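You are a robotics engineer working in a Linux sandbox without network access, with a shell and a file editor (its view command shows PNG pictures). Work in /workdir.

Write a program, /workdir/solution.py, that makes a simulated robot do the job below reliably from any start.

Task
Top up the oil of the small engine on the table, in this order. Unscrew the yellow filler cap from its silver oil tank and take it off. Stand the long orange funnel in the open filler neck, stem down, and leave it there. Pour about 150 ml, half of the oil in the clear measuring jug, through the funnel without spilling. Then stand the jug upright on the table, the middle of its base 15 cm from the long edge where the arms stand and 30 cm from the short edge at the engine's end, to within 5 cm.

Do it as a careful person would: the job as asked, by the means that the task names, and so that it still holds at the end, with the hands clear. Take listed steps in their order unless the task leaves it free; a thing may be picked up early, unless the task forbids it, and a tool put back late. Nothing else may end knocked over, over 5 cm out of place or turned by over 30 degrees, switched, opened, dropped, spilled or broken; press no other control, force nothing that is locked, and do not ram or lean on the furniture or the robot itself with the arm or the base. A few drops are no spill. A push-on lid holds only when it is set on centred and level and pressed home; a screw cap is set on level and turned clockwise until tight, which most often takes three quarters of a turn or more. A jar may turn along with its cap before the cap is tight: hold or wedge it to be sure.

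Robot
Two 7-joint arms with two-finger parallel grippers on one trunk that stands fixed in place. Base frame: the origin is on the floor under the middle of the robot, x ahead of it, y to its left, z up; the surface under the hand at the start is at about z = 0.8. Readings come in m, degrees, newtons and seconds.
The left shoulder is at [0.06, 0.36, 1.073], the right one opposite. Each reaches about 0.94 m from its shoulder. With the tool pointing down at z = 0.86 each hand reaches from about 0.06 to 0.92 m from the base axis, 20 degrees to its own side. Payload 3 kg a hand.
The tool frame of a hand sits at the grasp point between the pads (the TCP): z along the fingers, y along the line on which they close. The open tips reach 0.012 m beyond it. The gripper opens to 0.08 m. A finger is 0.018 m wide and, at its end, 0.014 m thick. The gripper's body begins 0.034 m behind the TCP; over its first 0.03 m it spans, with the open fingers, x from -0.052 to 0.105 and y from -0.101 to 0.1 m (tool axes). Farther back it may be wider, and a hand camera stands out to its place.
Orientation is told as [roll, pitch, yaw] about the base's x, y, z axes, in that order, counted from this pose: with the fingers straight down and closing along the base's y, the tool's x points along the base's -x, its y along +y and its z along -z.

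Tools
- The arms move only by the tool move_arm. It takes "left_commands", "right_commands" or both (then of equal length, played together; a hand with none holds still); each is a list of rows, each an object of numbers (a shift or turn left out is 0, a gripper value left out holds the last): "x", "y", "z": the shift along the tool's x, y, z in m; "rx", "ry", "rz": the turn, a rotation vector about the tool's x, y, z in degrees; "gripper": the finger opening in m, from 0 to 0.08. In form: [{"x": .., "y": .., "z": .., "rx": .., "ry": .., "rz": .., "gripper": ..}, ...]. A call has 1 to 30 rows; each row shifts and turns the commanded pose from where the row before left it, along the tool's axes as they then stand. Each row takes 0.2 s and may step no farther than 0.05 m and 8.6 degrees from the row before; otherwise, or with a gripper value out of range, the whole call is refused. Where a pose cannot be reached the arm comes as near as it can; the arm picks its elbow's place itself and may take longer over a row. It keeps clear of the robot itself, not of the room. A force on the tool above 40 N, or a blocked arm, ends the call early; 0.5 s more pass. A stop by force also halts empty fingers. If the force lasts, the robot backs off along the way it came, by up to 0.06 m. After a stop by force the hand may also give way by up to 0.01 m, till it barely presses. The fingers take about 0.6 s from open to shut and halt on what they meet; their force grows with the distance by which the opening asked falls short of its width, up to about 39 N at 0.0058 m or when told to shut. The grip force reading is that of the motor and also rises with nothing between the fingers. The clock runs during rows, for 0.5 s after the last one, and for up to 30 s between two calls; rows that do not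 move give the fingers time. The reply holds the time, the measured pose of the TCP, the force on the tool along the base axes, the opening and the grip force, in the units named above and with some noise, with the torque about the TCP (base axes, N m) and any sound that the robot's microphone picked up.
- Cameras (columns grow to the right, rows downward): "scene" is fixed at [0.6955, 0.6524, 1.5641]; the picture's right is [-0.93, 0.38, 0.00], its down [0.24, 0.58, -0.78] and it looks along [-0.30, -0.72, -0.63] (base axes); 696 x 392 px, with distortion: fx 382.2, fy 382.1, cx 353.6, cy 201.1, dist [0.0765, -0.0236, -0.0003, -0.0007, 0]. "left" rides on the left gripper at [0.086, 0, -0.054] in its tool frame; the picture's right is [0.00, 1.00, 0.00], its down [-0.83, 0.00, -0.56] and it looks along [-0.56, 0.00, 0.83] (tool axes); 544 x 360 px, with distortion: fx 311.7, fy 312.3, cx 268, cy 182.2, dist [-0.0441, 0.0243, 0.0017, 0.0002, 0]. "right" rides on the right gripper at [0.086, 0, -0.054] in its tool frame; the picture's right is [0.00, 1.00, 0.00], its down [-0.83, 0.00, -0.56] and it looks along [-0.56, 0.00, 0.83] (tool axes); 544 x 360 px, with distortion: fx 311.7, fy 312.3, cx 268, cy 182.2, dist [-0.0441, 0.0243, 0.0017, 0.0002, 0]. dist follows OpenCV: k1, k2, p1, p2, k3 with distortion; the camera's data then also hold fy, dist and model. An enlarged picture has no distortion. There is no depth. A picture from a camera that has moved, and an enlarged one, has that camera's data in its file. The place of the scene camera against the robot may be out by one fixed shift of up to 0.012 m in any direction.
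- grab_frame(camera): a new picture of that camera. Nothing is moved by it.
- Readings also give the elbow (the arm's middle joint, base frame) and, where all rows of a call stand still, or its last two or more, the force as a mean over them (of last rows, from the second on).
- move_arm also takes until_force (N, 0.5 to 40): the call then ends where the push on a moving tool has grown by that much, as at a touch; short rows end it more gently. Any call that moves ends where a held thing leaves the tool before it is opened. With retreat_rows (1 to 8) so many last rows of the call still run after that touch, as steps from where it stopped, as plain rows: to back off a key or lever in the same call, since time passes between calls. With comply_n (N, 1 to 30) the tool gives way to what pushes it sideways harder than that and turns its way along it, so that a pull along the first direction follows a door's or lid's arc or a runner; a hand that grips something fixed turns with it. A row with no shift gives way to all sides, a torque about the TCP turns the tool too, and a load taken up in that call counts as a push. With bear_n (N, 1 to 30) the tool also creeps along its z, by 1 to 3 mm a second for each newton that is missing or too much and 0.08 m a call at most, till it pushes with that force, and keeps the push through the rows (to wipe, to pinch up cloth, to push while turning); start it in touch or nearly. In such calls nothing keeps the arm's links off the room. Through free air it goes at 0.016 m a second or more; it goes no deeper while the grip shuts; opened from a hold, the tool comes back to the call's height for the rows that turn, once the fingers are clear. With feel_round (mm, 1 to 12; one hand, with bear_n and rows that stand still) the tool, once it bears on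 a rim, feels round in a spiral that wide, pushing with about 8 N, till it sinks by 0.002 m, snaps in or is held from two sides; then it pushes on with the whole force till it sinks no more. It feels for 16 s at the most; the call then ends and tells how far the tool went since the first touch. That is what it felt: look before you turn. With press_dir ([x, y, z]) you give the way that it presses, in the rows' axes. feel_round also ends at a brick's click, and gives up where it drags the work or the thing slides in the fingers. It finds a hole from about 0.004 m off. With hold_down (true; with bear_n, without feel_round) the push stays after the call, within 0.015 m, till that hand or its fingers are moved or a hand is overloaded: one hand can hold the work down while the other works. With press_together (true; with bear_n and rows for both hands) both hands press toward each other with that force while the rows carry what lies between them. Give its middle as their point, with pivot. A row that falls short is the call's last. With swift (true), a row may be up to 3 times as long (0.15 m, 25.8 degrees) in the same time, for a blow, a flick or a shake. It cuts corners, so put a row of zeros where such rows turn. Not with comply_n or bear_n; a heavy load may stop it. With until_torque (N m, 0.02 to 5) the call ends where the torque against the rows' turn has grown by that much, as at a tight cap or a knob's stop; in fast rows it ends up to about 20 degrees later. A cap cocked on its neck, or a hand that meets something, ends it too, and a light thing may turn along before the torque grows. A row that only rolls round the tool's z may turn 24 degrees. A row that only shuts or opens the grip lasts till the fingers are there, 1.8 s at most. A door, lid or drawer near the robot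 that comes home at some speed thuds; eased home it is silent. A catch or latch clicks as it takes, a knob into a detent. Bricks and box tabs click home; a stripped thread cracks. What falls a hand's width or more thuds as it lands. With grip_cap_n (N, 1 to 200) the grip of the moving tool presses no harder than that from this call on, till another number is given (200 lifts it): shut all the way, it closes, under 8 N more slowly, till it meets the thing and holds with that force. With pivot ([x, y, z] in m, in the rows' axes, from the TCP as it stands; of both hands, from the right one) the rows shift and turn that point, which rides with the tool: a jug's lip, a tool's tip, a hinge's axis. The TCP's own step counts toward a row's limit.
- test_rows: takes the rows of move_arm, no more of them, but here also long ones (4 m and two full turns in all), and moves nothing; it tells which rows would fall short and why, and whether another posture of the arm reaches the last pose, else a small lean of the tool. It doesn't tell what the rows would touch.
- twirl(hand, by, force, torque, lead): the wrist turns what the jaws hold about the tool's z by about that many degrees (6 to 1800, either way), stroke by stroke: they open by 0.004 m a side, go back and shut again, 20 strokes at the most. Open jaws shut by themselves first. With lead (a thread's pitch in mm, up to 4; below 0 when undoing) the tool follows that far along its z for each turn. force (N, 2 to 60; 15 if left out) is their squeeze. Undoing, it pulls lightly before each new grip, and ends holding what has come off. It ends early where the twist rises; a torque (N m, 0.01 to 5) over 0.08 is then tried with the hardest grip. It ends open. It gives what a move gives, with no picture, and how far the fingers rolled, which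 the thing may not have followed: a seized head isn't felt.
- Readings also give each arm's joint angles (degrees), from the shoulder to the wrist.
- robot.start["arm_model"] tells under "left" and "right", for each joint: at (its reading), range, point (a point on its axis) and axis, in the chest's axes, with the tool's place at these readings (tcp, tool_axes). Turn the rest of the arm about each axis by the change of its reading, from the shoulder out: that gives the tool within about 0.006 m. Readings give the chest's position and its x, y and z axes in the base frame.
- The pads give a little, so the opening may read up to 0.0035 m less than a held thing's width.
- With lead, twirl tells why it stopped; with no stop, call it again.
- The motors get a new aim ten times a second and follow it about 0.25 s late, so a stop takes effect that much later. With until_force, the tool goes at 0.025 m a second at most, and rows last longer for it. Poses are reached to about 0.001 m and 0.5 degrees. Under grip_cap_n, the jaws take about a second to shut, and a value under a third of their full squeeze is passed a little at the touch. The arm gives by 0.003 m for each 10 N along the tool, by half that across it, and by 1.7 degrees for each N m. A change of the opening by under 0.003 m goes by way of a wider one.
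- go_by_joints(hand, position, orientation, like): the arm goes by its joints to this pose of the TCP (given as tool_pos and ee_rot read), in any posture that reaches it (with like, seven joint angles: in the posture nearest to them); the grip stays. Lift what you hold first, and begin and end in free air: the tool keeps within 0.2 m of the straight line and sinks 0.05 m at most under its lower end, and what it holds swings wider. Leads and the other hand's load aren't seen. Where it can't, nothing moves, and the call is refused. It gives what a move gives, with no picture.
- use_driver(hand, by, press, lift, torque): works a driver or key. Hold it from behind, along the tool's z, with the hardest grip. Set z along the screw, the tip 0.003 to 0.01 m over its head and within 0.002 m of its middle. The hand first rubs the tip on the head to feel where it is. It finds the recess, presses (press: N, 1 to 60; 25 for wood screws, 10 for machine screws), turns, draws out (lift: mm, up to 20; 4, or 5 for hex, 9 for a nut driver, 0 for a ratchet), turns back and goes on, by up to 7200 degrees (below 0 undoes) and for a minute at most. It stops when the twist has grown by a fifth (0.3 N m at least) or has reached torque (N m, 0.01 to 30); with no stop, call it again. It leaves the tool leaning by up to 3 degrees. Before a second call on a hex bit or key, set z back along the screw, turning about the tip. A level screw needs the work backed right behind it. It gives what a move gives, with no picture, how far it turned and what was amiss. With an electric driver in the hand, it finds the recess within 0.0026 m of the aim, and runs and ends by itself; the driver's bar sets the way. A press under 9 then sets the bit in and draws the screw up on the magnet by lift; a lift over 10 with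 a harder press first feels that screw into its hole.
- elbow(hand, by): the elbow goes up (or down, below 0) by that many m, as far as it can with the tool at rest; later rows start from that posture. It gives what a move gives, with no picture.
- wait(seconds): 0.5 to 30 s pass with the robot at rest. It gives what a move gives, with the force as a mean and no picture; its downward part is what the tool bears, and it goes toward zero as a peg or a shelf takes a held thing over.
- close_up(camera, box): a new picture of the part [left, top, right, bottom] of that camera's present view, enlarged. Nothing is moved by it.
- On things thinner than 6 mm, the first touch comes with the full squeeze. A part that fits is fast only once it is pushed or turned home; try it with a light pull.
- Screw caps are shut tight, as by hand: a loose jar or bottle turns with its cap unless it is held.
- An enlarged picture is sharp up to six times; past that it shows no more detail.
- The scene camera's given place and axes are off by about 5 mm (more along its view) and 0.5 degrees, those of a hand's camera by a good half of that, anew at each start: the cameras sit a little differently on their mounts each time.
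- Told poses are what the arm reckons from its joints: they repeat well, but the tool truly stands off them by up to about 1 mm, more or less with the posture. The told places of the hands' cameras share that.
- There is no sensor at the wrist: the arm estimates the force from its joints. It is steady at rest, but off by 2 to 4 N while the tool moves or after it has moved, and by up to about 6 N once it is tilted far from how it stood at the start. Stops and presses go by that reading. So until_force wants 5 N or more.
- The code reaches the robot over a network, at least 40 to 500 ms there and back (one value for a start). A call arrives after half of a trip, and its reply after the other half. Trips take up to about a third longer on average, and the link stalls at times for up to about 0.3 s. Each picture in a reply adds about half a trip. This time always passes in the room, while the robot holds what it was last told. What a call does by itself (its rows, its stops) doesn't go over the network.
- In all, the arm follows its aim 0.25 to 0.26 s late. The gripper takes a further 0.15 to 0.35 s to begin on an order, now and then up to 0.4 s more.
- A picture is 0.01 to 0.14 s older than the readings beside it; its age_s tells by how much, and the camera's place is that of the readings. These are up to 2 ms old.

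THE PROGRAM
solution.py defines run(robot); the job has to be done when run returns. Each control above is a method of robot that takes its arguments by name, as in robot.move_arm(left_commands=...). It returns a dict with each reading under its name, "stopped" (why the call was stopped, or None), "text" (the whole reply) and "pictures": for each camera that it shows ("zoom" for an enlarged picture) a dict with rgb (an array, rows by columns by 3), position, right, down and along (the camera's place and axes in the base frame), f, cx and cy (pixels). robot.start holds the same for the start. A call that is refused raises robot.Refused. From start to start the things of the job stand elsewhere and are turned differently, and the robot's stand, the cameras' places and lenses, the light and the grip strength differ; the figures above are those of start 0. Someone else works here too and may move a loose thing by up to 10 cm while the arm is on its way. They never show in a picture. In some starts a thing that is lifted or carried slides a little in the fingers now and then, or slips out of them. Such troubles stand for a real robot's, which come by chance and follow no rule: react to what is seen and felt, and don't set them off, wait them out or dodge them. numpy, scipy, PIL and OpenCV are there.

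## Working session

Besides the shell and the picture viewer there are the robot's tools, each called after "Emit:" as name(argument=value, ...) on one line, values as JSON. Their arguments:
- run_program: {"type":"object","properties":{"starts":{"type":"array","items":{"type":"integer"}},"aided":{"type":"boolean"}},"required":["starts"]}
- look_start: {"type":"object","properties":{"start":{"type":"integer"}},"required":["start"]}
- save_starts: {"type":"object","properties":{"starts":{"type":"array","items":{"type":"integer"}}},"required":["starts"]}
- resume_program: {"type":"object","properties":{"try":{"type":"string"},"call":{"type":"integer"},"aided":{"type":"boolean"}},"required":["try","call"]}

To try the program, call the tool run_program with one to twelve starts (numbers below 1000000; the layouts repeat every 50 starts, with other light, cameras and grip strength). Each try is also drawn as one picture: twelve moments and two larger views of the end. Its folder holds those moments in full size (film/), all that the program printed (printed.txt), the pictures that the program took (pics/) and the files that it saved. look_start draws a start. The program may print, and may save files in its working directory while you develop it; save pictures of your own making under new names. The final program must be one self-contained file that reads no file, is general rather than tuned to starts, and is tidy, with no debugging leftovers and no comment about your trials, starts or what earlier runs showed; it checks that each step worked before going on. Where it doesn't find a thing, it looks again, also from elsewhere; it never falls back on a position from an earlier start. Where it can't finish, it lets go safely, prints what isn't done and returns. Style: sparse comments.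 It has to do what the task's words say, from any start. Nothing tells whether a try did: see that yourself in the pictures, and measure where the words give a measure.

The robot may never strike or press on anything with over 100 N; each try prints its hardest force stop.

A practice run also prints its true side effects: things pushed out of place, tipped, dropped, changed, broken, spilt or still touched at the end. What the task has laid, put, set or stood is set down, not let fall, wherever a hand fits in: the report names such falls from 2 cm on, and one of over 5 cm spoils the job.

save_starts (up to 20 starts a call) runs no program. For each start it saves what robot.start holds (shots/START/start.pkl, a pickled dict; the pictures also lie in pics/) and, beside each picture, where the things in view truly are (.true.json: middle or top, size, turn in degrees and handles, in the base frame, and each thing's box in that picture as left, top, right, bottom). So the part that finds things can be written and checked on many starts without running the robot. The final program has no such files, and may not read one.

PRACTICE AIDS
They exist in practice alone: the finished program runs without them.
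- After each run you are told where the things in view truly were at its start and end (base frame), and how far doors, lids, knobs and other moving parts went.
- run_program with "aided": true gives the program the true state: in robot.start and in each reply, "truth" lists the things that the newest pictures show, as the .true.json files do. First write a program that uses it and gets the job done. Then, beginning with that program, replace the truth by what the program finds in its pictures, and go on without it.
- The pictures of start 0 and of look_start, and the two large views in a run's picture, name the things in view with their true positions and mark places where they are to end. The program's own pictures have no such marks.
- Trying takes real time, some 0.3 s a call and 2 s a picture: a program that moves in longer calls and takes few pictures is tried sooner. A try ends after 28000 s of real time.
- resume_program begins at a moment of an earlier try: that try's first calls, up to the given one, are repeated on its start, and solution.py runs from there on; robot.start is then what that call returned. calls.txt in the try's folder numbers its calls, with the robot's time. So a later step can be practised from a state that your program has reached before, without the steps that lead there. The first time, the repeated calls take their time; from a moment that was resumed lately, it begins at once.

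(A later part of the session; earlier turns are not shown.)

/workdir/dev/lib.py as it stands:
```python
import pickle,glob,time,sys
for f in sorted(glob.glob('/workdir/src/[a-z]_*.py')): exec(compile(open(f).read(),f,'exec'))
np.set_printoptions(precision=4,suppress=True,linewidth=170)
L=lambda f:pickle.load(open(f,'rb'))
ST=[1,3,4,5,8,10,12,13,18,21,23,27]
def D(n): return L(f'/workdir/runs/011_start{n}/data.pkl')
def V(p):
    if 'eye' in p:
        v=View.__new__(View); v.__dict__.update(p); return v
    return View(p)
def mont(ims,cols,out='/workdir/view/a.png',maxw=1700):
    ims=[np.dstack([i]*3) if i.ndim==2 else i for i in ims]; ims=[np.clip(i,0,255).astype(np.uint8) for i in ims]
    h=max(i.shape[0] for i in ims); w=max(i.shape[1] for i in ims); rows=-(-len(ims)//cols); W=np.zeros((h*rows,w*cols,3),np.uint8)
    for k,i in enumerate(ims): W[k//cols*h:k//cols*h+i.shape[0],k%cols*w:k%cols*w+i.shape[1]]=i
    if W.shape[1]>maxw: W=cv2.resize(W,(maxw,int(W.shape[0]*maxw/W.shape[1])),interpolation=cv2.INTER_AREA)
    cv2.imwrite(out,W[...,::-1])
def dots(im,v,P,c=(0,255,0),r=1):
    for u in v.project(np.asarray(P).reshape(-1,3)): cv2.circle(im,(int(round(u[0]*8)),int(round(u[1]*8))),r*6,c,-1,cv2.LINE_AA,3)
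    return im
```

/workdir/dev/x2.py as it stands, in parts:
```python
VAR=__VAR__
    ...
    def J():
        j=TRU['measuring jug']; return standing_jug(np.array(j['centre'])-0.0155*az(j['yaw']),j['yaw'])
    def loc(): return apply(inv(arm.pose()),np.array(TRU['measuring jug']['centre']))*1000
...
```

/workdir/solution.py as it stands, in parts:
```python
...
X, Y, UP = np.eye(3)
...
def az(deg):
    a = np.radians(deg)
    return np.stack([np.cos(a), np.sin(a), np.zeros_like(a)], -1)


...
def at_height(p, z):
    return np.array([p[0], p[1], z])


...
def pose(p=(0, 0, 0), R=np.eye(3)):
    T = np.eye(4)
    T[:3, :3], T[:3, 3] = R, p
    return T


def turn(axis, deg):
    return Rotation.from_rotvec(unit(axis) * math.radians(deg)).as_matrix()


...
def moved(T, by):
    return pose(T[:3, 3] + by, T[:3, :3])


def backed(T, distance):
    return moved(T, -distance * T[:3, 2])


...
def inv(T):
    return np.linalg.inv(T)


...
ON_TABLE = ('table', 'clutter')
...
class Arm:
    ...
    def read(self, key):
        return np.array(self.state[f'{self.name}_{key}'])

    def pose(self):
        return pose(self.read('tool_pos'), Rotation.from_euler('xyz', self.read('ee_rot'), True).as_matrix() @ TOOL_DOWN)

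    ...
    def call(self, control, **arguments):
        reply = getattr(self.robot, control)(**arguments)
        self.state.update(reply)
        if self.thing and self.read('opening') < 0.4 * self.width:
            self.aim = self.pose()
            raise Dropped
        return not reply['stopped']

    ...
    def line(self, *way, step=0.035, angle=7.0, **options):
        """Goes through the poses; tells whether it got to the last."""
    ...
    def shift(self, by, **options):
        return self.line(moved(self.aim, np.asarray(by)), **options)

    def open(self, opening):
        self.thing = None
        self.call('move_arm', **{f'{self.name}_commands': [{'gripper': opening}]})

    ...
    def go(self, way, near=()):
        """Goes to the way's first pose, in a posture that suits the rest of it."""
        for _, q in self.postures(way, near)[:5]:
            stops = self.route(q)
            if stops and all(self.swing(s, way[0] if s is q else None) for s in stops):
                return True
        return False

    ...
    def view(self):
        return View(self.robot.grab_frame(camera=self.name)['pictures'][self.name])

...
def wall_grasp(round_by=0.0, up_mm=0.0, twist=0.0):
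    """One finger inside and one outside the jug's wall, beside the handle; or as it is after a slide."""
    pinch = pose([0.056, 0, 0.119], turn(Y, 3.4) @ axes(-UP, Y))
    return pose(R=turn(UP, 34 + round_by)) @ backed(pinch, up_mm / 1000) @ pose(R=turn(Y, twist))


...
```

Emit:
run_program(starts=[106], aided=true)

```text
start 106: the program ran to its end; ended at 142 s after 105 calls; force stops 1, the hardest at 40 N; side effects: none; picture: runs/019_start106/film.png
truly, at the start (base frame, m): engine oil sump middle [0.66, -0.32, 0.94], turned -90.0 degrees; long funnel middle [0.584, 0.093, 0.824], turned 118.0 degrees; oil filler neck top [0.7, -0.32, 0.947], turned -90.0 degrees; measuring jug middle [0.426, -0.161, 0.872], turned 32.0 degrees; table front strip top [0.305, 0.2, 0.8], turned -90.0 degrees; air filter latch middle [0.788, -0.528, 1.131], turned to 0.0 degrees (shut 0.0, open 90.0); throttle lever middle [0.798, -0.397, 1.127], turned to -0.0 degrees (shut 0.0, open 40.0); oil filler cap middle [0.7, -0.32, 1.021], turned -90.0 degrees; release button middle [0.653, -0.555, 0.928], slid to -0.0 (shut 0.0, open 0.004); short tape strip middle [0.537, 0.19, 0.868], turned -93.0 degrees; sooty spark plug middle [0.799, -0.32, 1.15], turned -90.0 degrees; kinked tape strip middle [0.612, 0.188, 0.867], turned -93.0 degrees; long tape strip middle [0.588, 0.198, 0.868], turned -93.0 degrees; air filter lid middle [0.831, -0.488, 1.118], turned to -0.0 degrees (shut 0.0, open 105.0); choke lever middle [0.798, -0.415, 1.047], turned to -0.0 degrees (shut 0.0, open 40.0); oil drain valve middle [0.608, -0.366, 0.894], turned to 0.0 degrees (shut 0.0, open 90.0)
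truly, at the end (base frame, m): engine oil sump middle [0.66, -0.32, 0.94], turned -90.0 degrees; long funnel middle [0.584, 0.093, 0.824], turned 118.0 degrees; oil filler neck top [0.7, -0.32, 0.947], turned -90.0 degrees; measuring jug middle [0.429, -0.171, 0.872], turned 32.0 degrees; table front strip top [0.305, 0.2, 0.8], turned -90.0 degrees; oil drain valve middle [0.608, -0.366, 0.894], turned to 0.0 degrees (shut 0.0, open 90.0); oil type note middle [0.511, 0.116, 0.8], its own corners [[0.489, 0.164, 0.8], [0.488, 0.068, 0.802], [0.533, 0.068, 0.8], [0.534, 0.163, 0.8]], 100% lying open; oil filler cap middle [0.7, -0.32, 1.021], turned -90.0 degrees; short tape strip middle [0.537, 0.19, 0.868], turned -93.0 degrees; long tape strip middle [0.588, 0.198, 0.868], turned -93.0 degrees; kinked tape strip middle [0.612, 0.188, 0.867], turned -93.0 degrees; taped engine oil bottle middle [0.595, 0.217, 0.835], turned -93.0 degrees; flywheel middle [0.832, -0.237, 0.933], turned to 0.0 degrees (shut 0.0, open 360.0); sooty spark plug middle [0.799, -0.32, 1.15], turned -90.0 degrees; oil drain pan middle [0.515, -0.51, 0.821], turned -90.0 degrees
truly, parts that move: air filter latch turns from 0 (shut) to 90 (open) degrees: 0 at the start, 0 to 0 on the way, 0 at the end; throttle lever turns from 0 (shut) to 40 (open) degrees: -0 at the start, -0 to -0 on the way, -0 at the end; release button slides from 0 (shut) to 4 (open) mm: -0 at the start, -0 to -0 on the way, -0 at the end; air filter lid turns from 0 (shut) to 105 (open) degrees: -0 at the start, -0 to -0 on the way, -0 at the end; choke lever turns from 0 (shut) to 40 (open) degrees: -0 at the start, -0 to -0 on the way, -0 at the end; oil drain valve turns from 0 (shut) to 90 (open) degrees: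 0 at the start, 0 to 0 on the way, 0 at the end; flywheel turns from 0 (shut) to 360 (open) degrees: 0 at the start, 0 to 0 on the way, 0 at the end; battery master switch turns from 0 (shut) to 90 (open) degrees: 0 at the start, 0 to 0 on the way, 0 at the end
0 (5, 200, 0, 0.006) [1.0, 1.0, 30.0] [1.0, -1.0, 30.0] (0.0059, 0.8) 0 0.8 0
1 (5, 200, 10, 0.006) [1.0, 7.0, 33.0] [1.0, -0.0, 29.0] (0.0059, 0.7) 3 0.796 9
2 (5, 200, 20, 0.006) [0.0, 8.0, 32.0] [0.0, -0.0, 28.0] (0.0059, 0.9) 13 0.784 18
3 (5, 200, 20, 0.008) [2.0, 12.0, 32.0] [2.0, 1.0, 27.0] (0.0078, 0.3) 9 0.789 18
4 (5, 200, 0, 0.008) [0.0, 1.0, 30.0] [0.0, -0.0, 29.0] (0.0078, 0.7) 0 0.8 1
5 (5, 25, 20, 0.006) [-1.0, 5.0, 33.0] [-1.0, 2.0, 31.0] (0.007, 0.1) 14 0.783 17
6 (5, 25, 0, 0.006) [-1.0, -0.0, 29.0] [-1.0, -1.0, 29.0] (0.0059, 1.4) 0 0.8 0
```

```bash
cd /workdir && python3 - <<'EOF'
s=open('dev/x2.py').read()
i=s.index('    out=[]')
s=s[:i]+'''    J0=J(); ev=0
    for k in range(60):
        deep,cap=VAR[k%len(VAR)]
        G=wall_grasp(0,-deep); T=J()@G
        if k==0:
            arm.open(0.035)
            if not arm.go([backed(T,0.13),T],(*ON_TABLE,'jug')): print('no go'); return
            arm.view()
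        arm.line(T,step=0.02)
        arm.call('move_arm',right_commands=[{'gripper':0.0}],grip_cap_n=cap)
        if arm.state['right_grip_force']<0.8*min(cap,40): arm.call('wait',seconds=0.5)
        a=loc(); t0=arm.state['time']
        arm.shift(0.1*UP,step=0.015); b=loc(); w=arm.state['right_opening'],arm.state['right_grip_force']
        if abs(b-a).max()>4:
            cv2.imwrite(f'lift{k}_{cap}.png',arm.view().rgb[...,::-1]); print(k,cap,(b-a).round().tolist(),w,TRU['measuring jug']['tilt']); ev+=1
        if w[0]<0.001:
            arm.open(0.035)
            if TRU['measuring jug']['tilt']>30: return
            continue
        h=TRU['measuring jug']['centre'][2]-0.872
        arm.line(moved(arm.aim,at_height(J0[:3,3]-J()[:3,3],-h+0.004)),step=0.02); c=loc()
        if abs(c-b).max()>4: print(k,cap,'down',(c-b).round().tolist())
        arm.shift(-(TRU['measuring jug']['centre'][2]-0.872)*UP)
        arm.open(0.02)
'''
open('dev/x4.py','w').write(s)
EOF
(cat src/[a-z]_*.py; sed 's/__VAR__/[(5,12),(5,18),(5,200)]/' dev/x4.py) > solution.py
```

```text
(no output)
```

Emit:
run_program(starts=[100,111], aided=true)

```text
start 100: the program ran to its end; ended at 212 s after 140 calls; force stops 0; side effects: jug tipped; spilled 272 ml or g; jug was dropped, not set down; something was spilt; picture: runs/020_start100/film.png
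truly, at the start (base frame, m): engine oil sump middle [0.66, -0.17, 0.94], turned -90.0 degrees; long funnel middle [0.584, 0.243, 0.824], turned 118.0 degrees; oil filler neck top [0.7, -0.17, 0.947], turned -90.0 degrees; measuring jug middle [0.332, 0.111, 0.872], turned 122.0 degrees; table front strip top [0.305, 0.35, 0.8], turned -90.0 degrees; throttle lever middle [0.798, -0.247, 1.127], turned to -0.0 degrees (shut 0.0, open 40.0); sooty spark plug middle [0.799, -0.17, 1.15], turned -90.0 degrees; air filter latch middle [0.787, -0.378, 1.131], turned to 0.0 degrees (shut 0.0, open 90.0); oil filler cap middle [0.7, -0.17, 1.021], turned -90.0 degrees; air filter lid middle [0.831, -0.338, 1.118], turned to -0.0 degrees (shut 0.0, open 105.0); choke lever middle [0.798, -0.266, 1.047], turned to -0.0 degrees (shut 0.0, open 40.0)
truly, at the end (base frame, m): engine oil sump middle [0.66, -0.17, 0.94], turned -90.0 degrees; long funnel middle [0.584, 0.243, 0.824], turned 118.0 degrees; oil filler neck top [0.7, -0.17, 0.947], turned -90.0 degrees; measuring jug middle [0.211, 0.06, 0.848], turned 133.0 degrees; table front strip top [0.305, 0.35, 0.8], turned -90.0 degrees; oil type note middle [0.511, 0.266, 0.8], its own corners [[0.489, 0.314, 0.8], [0.488, 0.218, 0.802], [0.533, 0.217, 0.8], [0.534, 0.313, 0.8]], 100% lying open; short tape strip middle [0.537, 0.34, 0.868], turned -93.0 degrees; long tape strip middle [0.588, 0.348, 0.868], turned -93.0 degrees; kinked tape strip middle [0.612, 0.338, 0.867], turned -93.0 degrees; taped engine oil bottle middle [0.596, 0.367, 0.835], turned -93.0 degrees
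truly, parts that move: throttle lever turns from 0 (shut) to 40 (open) degrees: -0 at the start, -0 to -0 on the way, -0 at the end; air filter latch turns from 0 (shut) to 90 (open) degrees: 0 at the start, 0 to 0 on the way, 0 at the end; air filter lid turns from 0 (shut) to 105 (open) degrees: -0 at the start, -0 to -0 on the way, -0 at the end; choke lever turns from 0 (shut) to 40 (open) degrees: -0 at the start, -0 to -0 on the way, -0 at the end
14 200 [1.0, -0.0, 22.0] (0.0028, 52.8) 1
21 12 [95.0, 97.0, 120.0] (0.0, 0.0) 86

start 111: the program ran to its end; ended at 553 s after 360 calls; force stops 2, the hardest at 42 N; side effects: spilled 76 ml or g; something was spilt; picture: runs/020_start111/film.png
truly, at the start (base frame, m): engine oil sump middle [0.71, -0.27, 0.94], turned -90.0 degrees; long funnel middle [0.634, 0.143, 0.824], turned 118.0 degrees; oil filler neck top [0.75, -0.27, 0.947], turned -90.0 degrees; measuring jug middle [0.312, -0.038, 0.872], turned 94.0 degrees; table front strip top [0.355, 0.25, 0.8], turned -90.0 degrees
truly, at the end (base frame, m): engine oil sump middle [0.71, -0.27, 0.94], turned -90.0 degrees; long funnel middle [0.634, 0.143, 0.824], turned 118.0 degrees; oil filler neck top [0.75, -0.27, 0.947], turned -90.0 degrees; measuring jug middle [0.237, -0.205, 0.872], turned 170.0 degrees; table front strip top [0.355, 0.25, 0.8], turned -90.0 degrees
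truly, parts that move: oil drain valve turns from 0 (shut) to 90 (open) degrees: 0 at the start, 0 to 0 on the way, 0 at the end
0 12 [12.0, -4.0, 102.0] (0.0055, 0.0) 0
0 12 down [12.0, -8.0, 4.0]
1 18 [0.0, 5.0, 100.0] (0.0, 8.1) 0
18 12 [-7.0, -55.0, 101.0] (0.0055, 0.0) 0
18 12 down [-9.0, -70.0, 11.0]
19 18 [-0.0, 6.0, 100.0] (0.0, 2.5) 0
26 200 [0.0, 0.0, 10.0] (0.0027, 50.2) 1
32 200 [-0.0, 0.0, 12.0] (0.0027, 50.1) 1
34 18 [20.0, -131.0, 104.0] (0.0, 38.6) 3
35 200 [-45.0, -11.0, 12.0] (0.014, 50.3) 29
36 12 [-3.0, 1.0, 93.0] (0.0, 0.0) 0
37 18 [-0.0, 5.0, 101.0] (0.0, 9.1) 0
38 200 [-1.0, 4.0, 100.0] (0.0, 38.5) 0
39 12 [-0.0, 5.0, 100.0] (0.0, 9.4) 0
40 18 [1.0, 6.0, 101.0] (0.0, 9.7) 0
41 200 [-1.0, 5.0, 100.0] (0.0, 38.7) 0
42 12 [-1.0, 5.0, 100.0] (0.0, 9.7) 0
43 18 [-1.0, 5.0, 100.0] (0.0, 38.6) 0
44 200 [-0.0, 5.0, 100.0] (0.0, 38.6) 0
45 12 [0.0, 6.0, 101.0] (0.0, 8.7) 0
46 18 [-1.0, 5.0, 100.0] (0.0, 9.2) 0
47 200 [-1.0, 5.0, 100.0] (0.0, 38.8) 0
48 12 [-0.0, 6.0, 100.0] (0.0, 9.7) 0
49 18 [0.0, 6.0, 99.0] (0.0, 2.3) 0
50 200 [-1.0, 5.0, 100.0] (0.0, 38.7) 0
51 12 [-0.0, 5.0, 100.0] (0.0, 9.8) 0
52 18 [-0.0, 5.0, 101.0] (0.0, 7.9) 0
53 200 [-0.0, 5.0, 100.0] (0.0, 38.5) 0
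54 12 [-0.0, 6.0, 101.0] (0.0, 8.9) 0
55 18 [0.0, 6.0, 100.0] (0.0, 9.5) 0
56 200 [-0.0, 6.0, 100.0] (0.0, 38.6) 0
57 12 [-0.0, 6.0, 100.0] (0.0, 9.2) 0
58 18 [-0.0, 6.0, 101.0] (0.0, 38.6) 0
59 200 [0.0, 5.0, 100.0] (0.0, 38.9) 0
```

```bash
cd /workdir && python3 - <<'EOF'
exec(open('/workdir/dev/log.py').read())
fs=['020_start100/lift14_200','020_start111/lift26_200','020_start111/lift32_200','017_start100/lift2','017_start110/lift7','017_start111/lift5']
mont([cv2.imread(f'runs/{f}.png')[...,::-1] for f in fs],3,maxw=1400)
EOF
```

```text
(no output)
```

View /workdir/view/a.png

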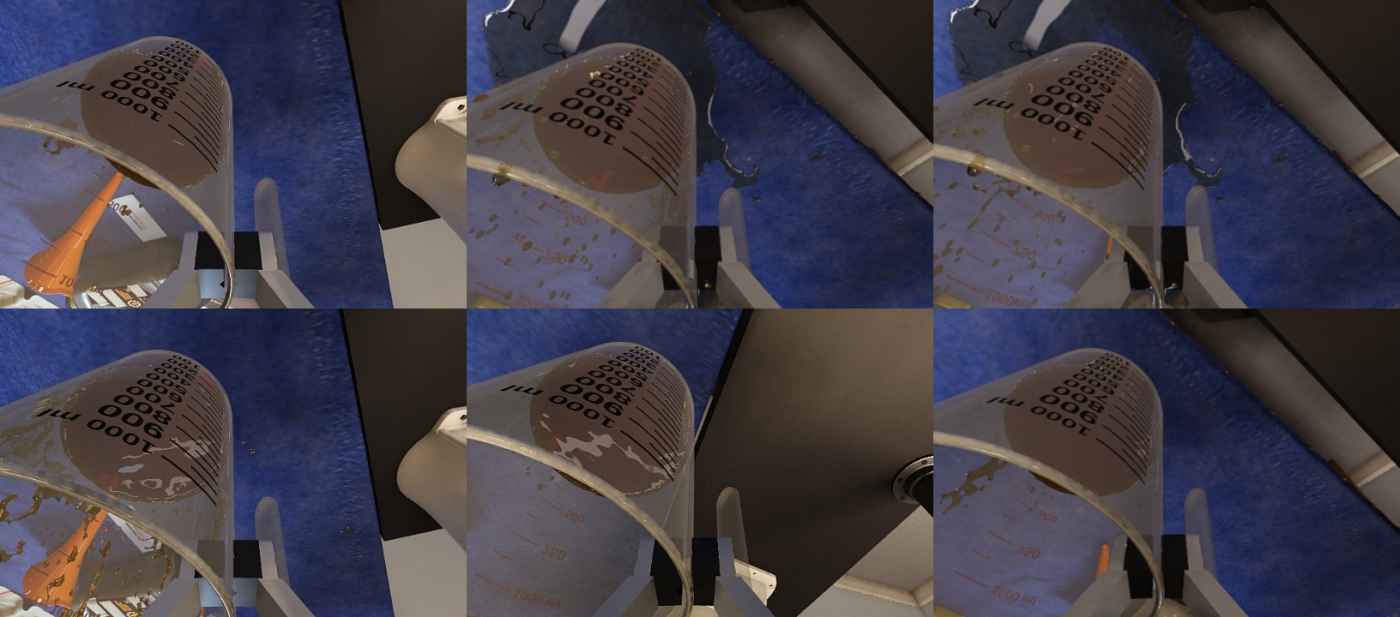

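```bash
cd /workdir && python3 - <<'EOF'
s=open('dev/x2.py').read()
i=s.index('    out=[]')
s=s[:i]+'''    J0=J(); ev=0
    def hung(T,a): return pose(T[:3,3],T[:3,:3]@turn(X,a))
    G=wall_grasp(0,-5); sg=1 if (hung(J0@G,10)@inv(G))[:3,2]@(J0[:3,:3]@az(34))<0 else -1
    for k in range(50):
        tilt=VAR[k%len(VAR)]
        T=J()@G
        if k==0:
            arm.open(0.035)
            if not arm.go([backed(T,0.13),T,moved(hung(T,sg*35),0.13*UP)],(*ON_TABLE,'jug')): print('no go'); return
            arm.view()
        arm.line(T,step=0.02)
        arm.open(0.0)
        a=loc()
        ok=arm.line(moved(hung(T,sg*tilt),0.13*UP),step=0.015); b=loc(); w=arm.state['right_opening'],arm.state['right_grip_force']
        if k==0: print(ok,TRU['measuring jug']['tilt'],arm.state['right_torque'],(b-a).round())
        if abs(b-a).max()>4:
            cv2.imwrite(f'lift{k}.png',arm.view().rgb[...,::-1]); print(k,tilt,(b-a).round().tolist(),w,TRU['measuring jug']['tilt']); ev+=1
        if w[0]<0.001: return
        arm.line(moved(T,at_height(J0[:3,3]-J()[:3,3],0)*0+(0.012+(b-a)[2]/1000)*UP),step=0.02); c=loc()
        if abs(c-b).max()>4: print(k,tilt,'down',(c-b).round().tolist())
        arm.shift(at_height(J0[:3,3]-J()[:3,3],0.872-TRU['measuring jug']['centre'][2]),step=0.006)
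        arm.open(0.02)
        if ev>=4: return
'''
open('dev/x4.py','w').write(s)
EOF
(cat src/[a-z]_*.py; sed 's/__VAR__/[35]/' dev/x4.py) > solution.py
```

```text
(no output)
```

Emit:
run_program(starts=[100,110,111], aided=true)

```text
start 100: the program ran to its end; ended at 100 s after 67 calls; force stops 0; side effects: none; picture: runs/021_start100/film.png
truly, at the start (base frame, m): engine oil sump middle [0.66, -0.17, 0.94], turned -90.0 degrees; long funnel middle [0.584, 0.243, 0.824], turned 118.0 degrees; oil filler neck top [0.7, -0.17, 0.947], turned -90.0 degrees; measuring jug middle [0.332, 0.111, 0.872], turned 122.0 degrees; table front strip top [0.305, 0.35, 0.8], turned -90.0 degrees; throttle lever middle [0.798, -0.247, 1.127], turned to -0.0 degrees (shut 0.0, open 40.0); sooty spark plug middle [0.799, -0.17, 1.15], turned -90.0 degrees; air filter latch middle [0.787, -0.378, 1.131], turned to 0.0 degrees (shut 0.0, open 90.0); oil filler cap middle [0.7, -0.17, 1.021], turned -90.0 degrees; air filter lid middle [0.831, -0.338, 1.118], turned to -0.0 degrees (shut 0.0, open 105.0); choke lever middle [0.798, -0.266, 1.047], turned to -0.0 degrees (shut 0.0, open 40.0)
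truly, at the end (base frame, m): engine oil sump middle [0.66, -0.17, 0.94], turned -90.0 degrees; long funnel middle [0.584, 0.243, 0.824], turned 118.0 degrees; oil filler neck top [0.7, -0.17, 0.947], turned -90.0 degrees; measuring jug middle [0.246, 0.135, 0.872], turned 146.0 degrees; table front strip top [0.305, 0.35, 0.8], turned -90.0 degrees; oil type note middle [0.511, 0.266, 0.8], its own corners [[0.489, 0.314, 0.8], [0.488, 0.218, 0.802], [0.533, 0.217, 0.8], [0.534, 0.313, 0.8]], 100% lying open; short tape strip middle [0.537, 0.34, 0.868], turned -93.0 degrees; long tape strip middle [0.588, 0.348, 0.868], turned -93.0 degrees; kinked tape strip middle [0.612, 0.338, 0.867], turned -93.0 degrees; taped engine oil bottle middle [0.596, 0.367, 0.835], turned -93.0 degrees
truly, parts that move: throttle lever turns from 0 (shut) to 40 (open) degrees: -0 at the start, -0 to -0 on the way, -0 at the end; air filter latch turns from 0 (shut) to 90 (open) degrees: 0 at the start, 0 to 0 on the way, 0 at the end; air filter lid turns from 0 (shut) to 105 (open) degrees: -0 at the start, -0 to -0 on the way, -0 at the end; choke lever turns from 0 (shut) to 40 (open) degrees: -0 at the start, -0 to -0 on the way, -0 at the end
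True 36 [0.25, 0.07, -0.11] [ 1.  1. 38.]
0 35 [1.0, 1.0, 38.0] (0.0025, 53.7) 36
9 35 [17.0, -9.0, 124.0] (0.0, 40.7) 0

start 110: the program ran to its end; ended at 49 s after 36 calls; force stops 0; side effects: jug tipped; spilled 36 ml or g; jug is still touched; jug was dropped, not set down; something was spilt; picture: runs/021_start110/film.png
truly, at the start (base frame, m): engine oil sump middle [0.66, -0.27, 0.94], turned -90.0 degrees; long funnel middle [0.584, 0.143, 0.824], turned 118.0 degrees; oil filler neck top [0.7, -0.27, 0.947], turned -90.0 degrees; measuring jug middle [0.25, -0.016, 0.872], turned 164.0 degrees; table front strip top [0.305, 0.25, 0.8], turned -90.0 degrees; sooty spark plug middle [0.799, -0.27, 1.15], turned -90.0 degrees; throttle lever middle [0.798, -0.347, 1.127], turned to -0.0 degrees (shut 0.0, open 40.0); oil filler cap middle [0.7, -0.27, 1.021], turned -90.0 degrees; air filter latch middle [0.788, -0.478, 1.131], turned to 0.0 degrees (shut 0.0, open 90.0); air filter lid middle [0.831, -0.438, 1.118], turned to -0.0 degrees (shut 0.0, open 105.0); choke lever middle [0.798, -0.365, 1.047], turned to -0.0 degrees (shut 0.0, open 40.0)
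truly, at the end (base frame, m): engine oil sump middle [0.66, -0.27, 0.94], turned -90.0 degrees; long funnel middle [0.584, 0.143, 0.824], turned 118.0 degrees; oil filler neck top [0.7, -0.27, 0.947], turned -90.0 degrees; measuring jug middle [0.112, -0.044, 0.83], turned 168.0 degrees; table front strip top [0.305, 0.25, 0.8], turned -90.0 degrees; oil type note middle [0.511, 0.166, 0.8], its own corners [[0.489, 0.214, 0.8], [0.488, 0.118, 0.802], [0.533, 0.118, 0.8], [0.534, 0.213, 0.8]], 100% lying open
truly, parts that move: throttle lever turns from 0 (shut) to 40 (open) degrees: -0 at the start, -0 to -0 on the way, -0 at the end; air filter latch turns from 0 (shut) to 90 (open) degrees: 0 at the start, 0 to 0 on the way, 0 at the end; air filter lid turns from 0 (shut) to 105 (open) degrees: -0 at the start, -0 to -0 on the way, -0 at the end; choke lever turns from 0 (shut) to 40 (open) degrees: -0 at the start, -0 to -0 on the way, -0 at the end
True 36 [-0.17, 0.1, 0.04] [ 0. -0.  1.]
4 35 [-15.0, 8.0, 188.0] (0.0, 37.7) 54

start 111: the program ran to its end; ended at 82 s after 54 calls; force stops 0; side effects: none; picture: runs/021_start111/film.png
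truly, at the start (base frame, m): engine oil sump middle [0.71, -0.27, 0.94], turned -90.0 degrees; long funnel middle [0.634, 0.143, 0.824], turned 118.0 degrees; oil filler neck top [0.75, -0.27, 0.947], turned -90.0 degrees; measuring jug middle [0.312, -0.038, 0.872], turned 94.0 degrees; table front strip top [0.355, 0.25, 0.8], turned -90.0 degrees
truly, at the end (base frame, m): engine oil sump middle [0.71, -0.27, 0.94], turned -90.0 degrees; long funnel middle [0.634, 0.143, 0.824], turned 118.0 degrees; oil filler neck top [0.75, -0.27, 0.947], turned -90.0 degrees; measuring jug middle [0.254, 0.04, 0.872], turned 96.0 degrees; table front strip top [0.355, 0.25, 0.8], turned -90.0 degrees; oil type note middle [0.561, 0.166, 0.8], its own corners [[0.539, 0.214, 0.8], [0.538, 0.118, 0.802], [0.583, 0.118, 0.8], [0.584, 0.213, 0.8]], 100% lying open; short tape strip middle [0.587, 0.24, 0.868], turned -93.0 degrees
True 36 [-0.04, -0.11, 0.03] [-1.  1.  0.]
7 35 [-1.0, -4.0, 130.0] (0.0, 38.1) 0
```

```bash
cd /workdir && python3 - <<'EOF'
s=open('dev/x4.py').read()
s=s.replace("moved(hung(T,sg*35),0.13*UP)]","moved(hung(T,sg*VAR[0]),0.1*UP)]")
s=s.replace("ok=arm.line(moved(hung(T,sg*tilt),0.13*UP),step=0.015)","E=J()@pose(0.05*az(34)); L=E@pose(R=turn(az(124),-tilt))@inv(E)@T; ok=arm.line(moved(L,0.015*UP),moved(L,0.1*UP),step=0.015)")
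s=s.replace("if ev>=4","if ev>=5")
open('dev/x5.py','w').write(s)
EOF
(cat src/[a-z]_*.py; sed 's/__VAR__/[-20]/' dev/x5.py) > solution.py
```

```text
(no output)
```

Emit:
run_program(starts=[100,110,111], aided=true)

```text
start 100: the program ran to its end; ended at 271 s after 187 calls; force stops 0; side effects: none; picture: runs/022_start100/film.png
truly, at the start (base frame, m): engine oil sump middle [0.66, -0.17, 0.94], turned -90.0 degrees; long funnel middle [0.584, 0.243, 0.824], turned 118.0 degrees; oil filler neck top [0.7, -0.17, 0.947], turned -90.0 degrees; measuring jug middle [0.332, 0.111, 0.872], turned 122.0 degrees; table front strip top [0.305, 0.35, 0.8], turned -90.0 degrees; throttle lever middle [0.798, -0.247, 1.127], turned to -0.0 degrees (shut 0.0, open 40.0); sooty spark plug middle [0.799, -0.17, 1.15], turned -90.0 degrees; air filter latch middle [0.787, -0.378, 1.131], turned to 0.0 degrees (shut 0.0, open 90.0); oil filler cap middle [0.7, -0.17, 1.021], turned -90.0 degrees; air filter lid middle [0.831, -0.338, 1.118], turned to -0.0 degrees (shut 0.0, open 105.0); choke lever middle [0.798, -0.266, 1.047], turned to -0.0 degrees (shut 0.0, open 40.0)
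truly, at the end (base frame, m): engine oil sump middle [0.66, -0.17, 0.94], turned -90.0 degrees; long funnel middle [0.584, 0.243, 0.824], turned 118.0 degrees; oil filler neck top [0.7, -0.17, 0.947], turned -90.0 degrees; measuring jug middle [0.332, 0.111, 0.872], turned 123.0 degrees; table front strip top [0.305, 0.35, 0.8], turned -90.0 degrees; oil type note middle [0.511, 0.266, 0.8], its own corners [[0.489, 0.314, 0.8], [0.488, 0.218, 0.802], [0.533, 0.217, 0.8], [0.534, 0.313, 0.8]], 100% lying open; short tape strip middle [0.537, 0.34, 0.868], turned -93.0 degrees; long tape strip middle [0.588, 0.348, 0.868], turned -93.0 degrees; taped engine oil bottle middle [0.596, 0.367, 0.835], turned -93.0 degrees; kinked tape strip middle [0.612, 0.338, 0.867], turned -93.0 degrees
truly, parts that move: throttle lever turns from 0 (shut) to 40 (open) degrees: -0 at the start, -0 to -0 on the way, -0 at the end; air filter latch turns from 0 (shut) to 90 (open) degrees: 0 at the start, 0 to 0 on the way, 0 at the end; air filter lid turns from 0 (shut) to 105 (open) degrees: -0 at the start, -0 to -0 on the way, -0 at the end; choke lever turns from 0 (shut) to 40 (open) degrees: -0 at the start, -0 to -0 on the way, -0 at the end
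True 19 [0.22, 0.27, -0.06] [ 0. -0. 18.]
0 -20 [0.0, -0.0, 18.0] (0.0028, 53.2) 19
17 -20 [0.0, 0.0, 6.0] (0.0028, 53.3) 19
25 -20 [0.0, -0.0, 15.0] (0.0028, 52.9) 19
27 -20 [-0.0, 0.0, 6.0] (0.0028, 53.0) 19
28 -20 [2.0, 0.0, 30.0] (0.0028, 53.3) 19

start 110: the program ran to its end; ended at 256 s after 193 calls; force stops 0; side effects: none; picture: runs/022_start110/film.png
truly, at the start (base frame, m): engine oil sump middle [0.66, -0.27, 0.94], turned -90.0 degrees; long funnel middle [0.584, 0.143, 0.824], turned 118.0 degrees; oil filler neck top [0.7, -0.27, 0.947], turned -90.0 degrees; measuring jug middle [0.25, -0.016, 0.872], turned 164.0 degrees; table front strip top [0.305, 0.25, 0.8], turned -90.0 degrees; sooty spark plug middle [0.799, -0.27, 1.15], turned -90.0 degrees; throttle lever middle [0.798, -0.347, 1.127], turned to -0.0 degrees (shut 0.0, open 40.0); oil filler cap middle [0.7, -0.27, 1.021], turned -90.0 degrees; air filter latch middle [0.788, -0.478, 1.131], turned to 0.0 degrees (shut 0.0, open 90.0); air filter lid middle [0.831, -0.438, 1.118], turned to -0.0 degrees (shut 0.0, open 105.0); choke lever middle [0.798, -0.365, 1.047], turned to -0.0 degrees (shut 0.0, open 40.0)
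truly, at the end (base frame, m): engine oil sump middle [0.66, -0.27, 0.94], turned -90.0 degrees; long funnel middle [0.584, 0.143, 0.824], turned 118.0 degrees; oil filler neck top [0.7, -0.27, 0.947], turned -90.0 degrees; measuring jug middle [0.25, -0.015, 0.872], turned 162.0 degrees; table front strip top [0.305, 0.25, 0.8], turned -90.0 degrees; oil type note middle [0.511, 0.166, 0.8], its own corners [[0.489, 0.214, 0.8], [0.488, 0.118, 0.802], [0.533, 0.118, 0.8], [0.534, 0.213, 0.8]], 100% lying open; short tape strip middle [0.537, 0.24, 0.868], turned -93.0 degrees
truly, parts that move: throttle lever turns from 0 (shut) to 40 (open) degrees: -0 at the start, -0 to -0 on the way, -0 at the end; air filter latch turns from 0 (shut) to 90 (open) degrees: 0 at the start, 0 to 0 on the way, 0 at the end; air filter lid turns from 0 (shut) to 105 (open) degrees: -0 at the start, -0 to -0 on the way, -0 at the end; choke lever turns from 0 (shut) to 40 (open) degrees: -0 at the start, -0 to -0 on the way, -0 at the end
True 19 [-0.14, 0.28, -0.09] [ 1. -0.  0.]
15 -20 [1.0, 1.0, 14.0] (0.003, 49.0) 19
18 -20 [-3.0, 1.0, 16.0] (0.0033, 48.9) 18
27 -20 [1.0, -0.0, 7.0] (0.003, 48.9) 19
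28 -20 [0.0, 0.0, 17.0] (0.003, 49.2) 19
29 -20 [0.0, -0.0, 13.0] (0.003, 49.1) 19

start 111: the program ran to its end; ended at 322 s after 218 calls; force stops 0; side effects: spilled 17 ml or g; something was spilt; picture: runs/022_start111/film.png
truly, at the start (base frame, m): engine oil sump middle [0.71, -0.27, 0.94], turned -90.0 degrees; long funnel middle [0.634, 0.143, 0.824], turned 118.0 degrees; oil filler neck top [0.75, -0.27, 0.947], turned -90.0 degrees; measuring jug middle [0.312, -0.038, 0.872], turned 94.0 degrees; table front strip top [0.355, 0.25, 0.8], turned -90.0 degrees
truly, at the end (base frame, m): engine oil sump middle [0.71, -0.27, 0.94], turned -90.0 degrees; long funnel middle [0.634, 0.143, 0.824], turned 118.0 degrees; oil filler neck top [0.75, -0.27, 0.947], turned -90.0 degrees; measuring jug middle [0.312, -0.037, 0.872], turned 94.0 degrees; table front strip top [0.355, 0.25, 0.8], turned -90.0 degrees; oil type note middle [0.561, 0.166, 0.8], its own corners [[0.539, 0.214, 0.8], [0.538, 0.118, 0.802], [0.583, 0.118, 0.8], [0.584, 0.213, 0.8]], 100% lying open; short tape strip middle [0.587, 0.24, 0.868], turned -93.0 degrees; long tape strip middle [0.638, 0.248, 0.868], turned -93.0 degrees
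True 19 [0.26, 0.16, 0.06] [-0.  0.  0.]
7 -20 [0.0, -0.0, 13.0] (0.0027, 50.0) 19
13 -20 [0.0, -1.0, 13.0] (0.0027, 49.8) 19
18 -20 [-0.0, -0.0, 19.0] (0.0027, 50.0) 19
31 -20 [-1.0, 0.0, 8.0] (0.0027, 50.5) 19
33 -20 [-0.0, -0.0, 20.0] (0.0027, 49.8) 20
```

```bash
cd /workdir && sed -i 's/print(k,tilt,(b-a).round().tolist(),w,TRU\[.measuring jug.\]\[.tilt.\])/print(k,round((b-a)[2]),end="; ")/; s/if k==0: print(ok.*/pass/' dev/x5.py && sed -e 's/ok=arm.line(moved(L,0.015\*UP),moved(L,0.1\*UP),step=0.015)/ok=arm.line(moved(L,0.1*UP),step=0.015)/' dev/x5.py > dev/x6.py && grep -c "moved(L,0.015" dev/x6.py; (cat src/[a-z]_*.py; sed 's/__VAR__/[0]/' dev/x6.py) > solution.py
```

```text
0
```

Emit:
run_program(starts=[111,161,109,150,160], aided=true)

```text
start 111: the program ran to its end; ended at 129 s after 91 calls; force stops 0; side effects: none; picture: runs/023_start111/film.png
truly, at the start (base frame, m): engine oil sump middle [0.71, -0.27, 0.94], turned -90.0 degrees; long funnel middle [0.634, 0.143, 0.824], turned 118.0 degrees; oil filler neck top [0.75, -0.27, 0.947], turned -90.0 degrees; measuring jug middle [0.312, -0.038, 0.872], turned 94.0 degrees; table front strip top [0.355, 0.25, 0.8], turned -90.0 degrees
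truly, at the end (base frame, m): engine oil sump middle [0.71, -0.27, 0.94], turned -90.0 degrees; long funnel middle [0.634, 0.143, 0.824], turned 118.0 degrees; oil filler neck top [0.75, -0.27, 0.947], turned -90.0 degrees; measuring jug middle [0.274, -0.004, 0.872], turned 94.0 degrees; table front strip top [0.355, 0.25, 0.8], turned -90.0 degrees; oil type note middle [0.561, 0.166, 0.8], its own corners [[0.539, 0.214, 0.8], [0.538, 0.118, 0.802], [0.583, 0.118, 0.8], [0.584, 0.213, 0.8]], 100% lying open; short tape strip middle [0.587, 0.24, 0.868], turned -93.0 degrees
10 14; 13 96;

start 161: the program ran to its end; ended at 210 s after 145 calls; force stops 0; side effects: spilled 19 ml or g; something was spilt; picture: runs/023_start161/film.png
truly, at the start (base frame, m): engine oil sump middle [0.71, -0.27, 0.94], turned -90.0 degrees; long funnel middle [0.634, 0.142, 0.824], turned 118.0 degrees; oil filler neck top [0.75, -0.27, 0.947], turned -90.0 degrees; measuring jug middle [0.312, -0.038, 0.872], turned 94.0 degrees; table front strip top [0.355, 0.25, 0.8], turned -90.0 degrees; air filter latch middle [0.837, -0.478, 1.131], turned to 0.0 degrees (shut 0.0, open 90.0); throttle lever middle [0.848, -0.347, 1.127], turned to -0.0 degrees (shut 0.0, open 40.0); short tape strip middle [0.587, 0.24, 0.868], turned -93.0 degrees; long tape strip middle [0.638, 0.248, 0.868], turned -93.0 degrees; kinked tape strip middle [0.662, 0.238, 0.867], turned -93.0 degrees; air filter lid middle [0.881, -0.438, 1.118], turned to -0.0 degrees (shut 0.0, open 105.0); oil filler cap middle [0.75, -0.27, 1.021], turned -90.0 degrees; sooty spark plug middle [0.849, -0.27, 1.15], turned -90.0 degrees; release button middle [0.702, -0.505, 0.928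], slid to -0.0 (shut 0.0, open 0.004); choke lever middle [0.848, -0.366, 1.047], turned to -0.0 degrees (shut 0.0, open 40.0); taped engine oil bottle middle [0.646, 0.267, 0.835], turned -93.0 degrees
truly, at the end (base frame, m): engine oil sump middle [0.71, -0.27, 0.94], turned -90.0 degrees; long funnel middle [0.634, 0.142, 0.824], turned 118.0 degrees; oil filler neck top [0.75, -0.27, 0.947], turned -90.0 degrees; measuring jug middle [0.312, -0.038, 0.872], turned 94.0 degrees; table front strip top [0.355, 0.25, 0.8], turned -90.0 degrees; oil type note middle [0.561, 0.166, 0.8], its own corners [[0.539, 0.214, 0.8], [0.538, 0.118, 0.802], [0.583, 0.117, 0.8], [0.584, 0.213, 0.8]], 100% lying open; short tape strip middle [0.587, 0.24, 0.868], turned -93.0 degrees; long tape strip middle [0.638, 0.248, 0.868], turned -93.0 degrees
truly, parts that move: air filter latch turns from 0 (shut) to 90 (open) degrees: 0 at the start, 0 to 0 on the way, 0 at the end; throttle lever turns from 0 (shut) to 40 (open) degrees: -0 at the start, -0 to -0 on the way, -0 at the end; air filter lid turns from 0 (shut) to 105 (open) degrees: -0 at the start, -0 to -0 on the way, -0 at the end; release button slides from 0 (shut) to 4 (open) mm: -0 at the start, -0 to -0 on the way, -0 at the end; choke lever turns from 0 (shut) to 40 (open) degrees: -0 at the start, -0 to -0 on the way, -0 at the end
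1 12; 12 12; 18 13; 19 17; 21 22;

start 109: the program ran to its end; ended at 501 s after 308 calls; force stops 1, the hardest at 40 N; side effects: none; picture: runs/023_start109/film.png
truly, at the start (base frame, m): engine oil sump middle [0.71, -0.22, 0.94], turned -90.0 degrees; long funnel middle [0.634, 0.192, 0.824], turned 118.0 degrees; oil filler neck top [0.75, -0.22, 0.947], turned -90.0 degrees; measuring jug middle [0.409, -0.019, 0.872], turned 156.0 degrees; table front strip top [0.355, 0.3, 0.8], turned -90.0 degrees; air filter latch middle [0.837, -0.428, 1.131], turned to 0.0 degrees (shut 0.0, open 90.0); throttle lever middle [0.848, -0.297, 1.127], turned to -0.0 degrees (shut 0.0, open 40.0); oil filler cap middle [0.75, -0.22, 1.021], turned -90.0 degrees; sooty spark plug middle [0.849, -0.22, 1.15], turned -90.0 degrees; air filter lid middle [0.881, -0.388, 1.118], turned to -0.0 degrees (shut 0.0, open 105.0); choke lever middle [0.848, -0.316, 1.047], turned to -0.0 degrees (shut 0.0, open 40.0); release button middle [0.702, -0.455, 0.928], slid to -0.0 (shut 0.0, open 0.004); oil drain valve middle [0.658, -0.266, 0.894], turned to 0.0 degrees (shut 0.0, open 90.0); battery master switch middle [0.699, -0.401, 0.865], turned to 0.0 degrees (shut 0.0, open 90.0)
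truly, at the end (base frame, m): engine oil sump middle [0.71, -0.22, 0.94], turned -90.0 degrees; long funnel middle [0.634, 0.193, 0.824], turned 118.0 degrees; oil filler neck top [0.75, -0.22, 0.947], turned -90.0 degrees; measuring jug middle [0.41, -0.018, 0.872], turned 156.0 degrees; table front strip top [0.355, 0.3, 0.8], turned -90.0 degrees; oil type note middle [0.561, 0.216, 0.8], its own corners [[0.539, 0.264, 0.8], [0.538, 0.168, 0.802], [0.583, 0.167, 0.8], [0.584, 0.263, 0.8]], 100% lying open; oil drain valve middle [0.658, -0.266, 0.894], turned to 0.0 degrees (shut 0.0, open 90.0); short tape strip middle [0.587, 0.29, 0.868], turned -93.0 degrees; long tape strip middle [0.638, 0.298, 0.868], turned -93.0 degrees; oil drain pan middle [0.565, -0.41, 0.821], turned -90.0 degrees; kinked tape strip middle [0.662, 0.288, 0.867], turned -93.0 degrees; oil filler cap middle [0.75, -0.22, 1.021], turned -90.0 degrees; taped engine oil bottle middle [0.646, 0.317, 0.835], turned -93.0 degrees
truly, parts that move: air filter latch turns from 0 (shut) to 90 (open) degrees: 0 at the start, 0 to 0 on the way, 0 at the end; throttle lever turns from 0 (shut) to 40 (open) degrees: -0 at the start, -0 to -0 on the way, -0 at the end; air filter lid turns from 0 (shut) to 105 (open) degrees: -0 at the start, -0 to -0 on the way, -0 at the end; choke lever turns from 0 (shut) to 40 (open) degrees: -0 at the start, -0 to -0 on the way, -0 at the end; release button slides from 0 (shut) to 4 (open) mm: -0 at the start, -0 to -0 on the way, -0 at the end; oil drain valve turns from 0 (shut) to 90 (open) degrees: 0 at the start, 0 to 0 on the way, 0 at the end; battery master switch turns from 0 (shut) to 90 (open) degrees: 0 at the start, 0 to 0 on the way, 0 at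 the end

start 150: the program ran to its end; ended at 422 s after 301 calls; force stops 0; side effects: spilled 17 ml or g; something was spilt; picture: runs/023_start150/film.png
truly, at the start (base frame, m): engine oil sump middle [0.66, -0.17, 0.94], turned -90.0 degrees; long funnel middle [0.584, 0.243, 0.824], turned 118.0 degrees; oil filler neck top [0.7, -0.17, 0.947], turned -90.0 degrees; measuring jug middle [0.332, 0.111, 0.872], turned 122.0 degrees; table front strip top [0.305, 0.35, 0.8], turned -90.0 degrees; air filter latch middle [0.788, -0.378, 1.131], turned to 0.0 degrees (shut 0.0, open 90.0); throttle lever middle [0.798, -0.247, 1.127], turned to -0.0 degrees (shut 0.0, open 40.0); sooty spark plug middle [0.799, -0.17, 1.15], turned -90.0 degrees; air filter lid middle [0.831, -0.338, 1.118], turned to -0.0 degrees (shut 0.0, open 105.0); oil filler cap middle [0.7, -0.17, 1.021], turned -90.0 degrees; choke lever middle [0.798, -0.265, 1.047], turned to -0.0 degrees (shut 0.0, open 40.0); release button middle [0.653, -0.405, 0.928], slid to -0.0 (shut 0.0, open 0.004); oil drain valve middle [0.608, -0.216, 0.894], turned to 0.0 degrees (shut 0.0, open 90.0); used oil filter middle [0.705, -0.275, 0.896], turned -90.0 degrees; battery master switch middle [0.649, -0.351, 0.865], turned to 0.0 degrees (shut 0.0, open 90.0)
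truly, at the end (base frame, m): engine oil sump middle [0.66, -0.17, 0.94], turned -90.0 degrees; long funnel middle [0.584, 0.243, 0.824], turned 118.0 degrees; oil filler neck top [0.7, -0.17, 0.947], turned -90.0 degrees; measuring jug middle [0.331, 0.111, 0.872], turned 122.0 degrees; table front strip top [0.305, 0.35, 0.8], turned -90.0 degrees; oil type note middle [0.511, 0.266, 0.8], its own corners [[0.489, 0.314, 0.8], [0.488, 0.218, 0.802], [0.533, 0.218, 0.8], [0.534, 0.313, 0.8]], 100% lying open; short tape strip middle [0.537, 0.34, 0.868], turned -93.0 degrees; long tape strip middle [0.588, 0.348, 0.868], turned -93.0 degrees; taped engine oil bottle middle [0.595, 0.367, 0.835], turned -93.0 degrees; kinked tape strip middle [0.612, 0.338, 0.867], turned -93.0 degrees
truly, parts that move: air filter latch turns from 0 (shut) to 90 (open) degrees: 0 at the start, 0 to 0 on the way, 0 at the end; throttle lever turns from 0 (shut) to 40 (open) degrees: -0 at the start, -0 to -0 on the way, -0 at the end; air filter lid turns from 0 (shut) to 105 (open) degrees: -0 at the start, -0 to -0 on the way, -0 at the end; choke lever turns from 0 (shut) to 40 (open) degrees: -0 at the start, -0 to -0 on the way, -0 at the end; release button slides from 0 (shut) to 4 (open) mm: -0 at the start, -0 to -0 on the way, -0 at the end; oil drain valve turns from 0 (shut) to 90 (open) degrees: 0 at the start, 0 to 0 on the way, 0 at the end; battery master switch turns from 0 (shut) to 90 (open) degrees: 0 at the start, 0 to 0 on the way, 0 at the end
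0 18; 0 0 down [-0.0, -26.0, -6.0]
9 15; 21 15; 38 24; 47 27;

start 160: the program ran to its end; ended at 434 s after 309 calls; force stops 0; side effects: none; picture: runs/023_start160/film.png
truly, at the start (base frame, m): engine oil sump middle [0.66, -0.27, 0.94], turned -90.0 degrees; long funnel middle [0.584, 0.143, 0.824], turned 118.0 degrees; oil filler neck top [0.7, -0.27, 0.947], turned -90.0 degrees; measuring jug middle [0.25, -0.016, 0.872], turned 164.0 degrees; table front strip top [0.305, 0.25, 0.8], turned -90.0 degrees; oil filler cap middle [0.7, -0.27, 1.021], turned -90.0 degrees; sooty spark plug middle [0.799, -0.27, 1.15], turned -90.0 degrees; throttle lever middle [0.798, -0.347, 1.127], turned to -0.0 degrees (shut 0.0, open 40.0); air filter latch middle [0.787, -0.478, 1.131], turned to 0.0 degrees (shut 0.0, open 90.0); choke lever middle [0.798, -0.366, 1.047], turned to -0.0 degrees (shut 0.0, open 40.0); oil drain valve middle [0.608, -0.316, 0.894], turned to 0.0 degrees (shut 0.0, open 90.0); air filter lid middle [0.831, -0.438, 1.118], turned to -0.0 degrees (shut 0.0, open 105.0)
truly, at the end (base frame, m): engine oil sump middle [0.66, -0.27, 0.94], turned -90.0 degrees; long funnel middle [0.584, 0.143, 0.824], turned 118.0 degrees; oil filler neck top [0.7, -0.27, 0.947], turned -90.0 degrees; measuring jug middle [0.249, -0.016, 0.872], turned 165.0 degrees; oil type note middle [0.511, 0.166, 0.8], its own corners [[0.489, 0.214, 0.8], [0.488, 0.118, 0.802], [0.533, 0.117, 0.8], [0.534, 0.213, 0.8]], 100% lying open; short tape strip middle [0.537, 0.24, 0.868], turned -93.0 degrees
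truly, parts that move: throttle lever turns from 0 (shut) to 40 (open) degrees: -0 at the start, -0 to -0 on the way, -0 at the end; air filter latch turns from 0 (shut) to 90 (open) degrees: 0 at the start, 0 to 0 on the way, 0 at the end; choke lever turns from 0 (shut) to 40 (open) degrees: -0 at the start, -0 to -0 on the way, -0 at the end; oil drain valve turns from 0 (shut) to 90 (open) degrees: 0 at the start, 0 to 0 on the way, 0 at the end; air filter lid turns from 0 (shut) to 105 (open) degrees: -0 at the start, -0 to -0 on the way, -0 at the end
```

```bash
cd /workdir && sed -i 's/if ev>=5/if ev>=7/; s/range(50)/range(60)/' dev/x5.py && (cat src/[a-z]_*.py; sed 's/__VAR__/[-22]/' dev/x5.py) > solution.py
```

```text
(no output)
```

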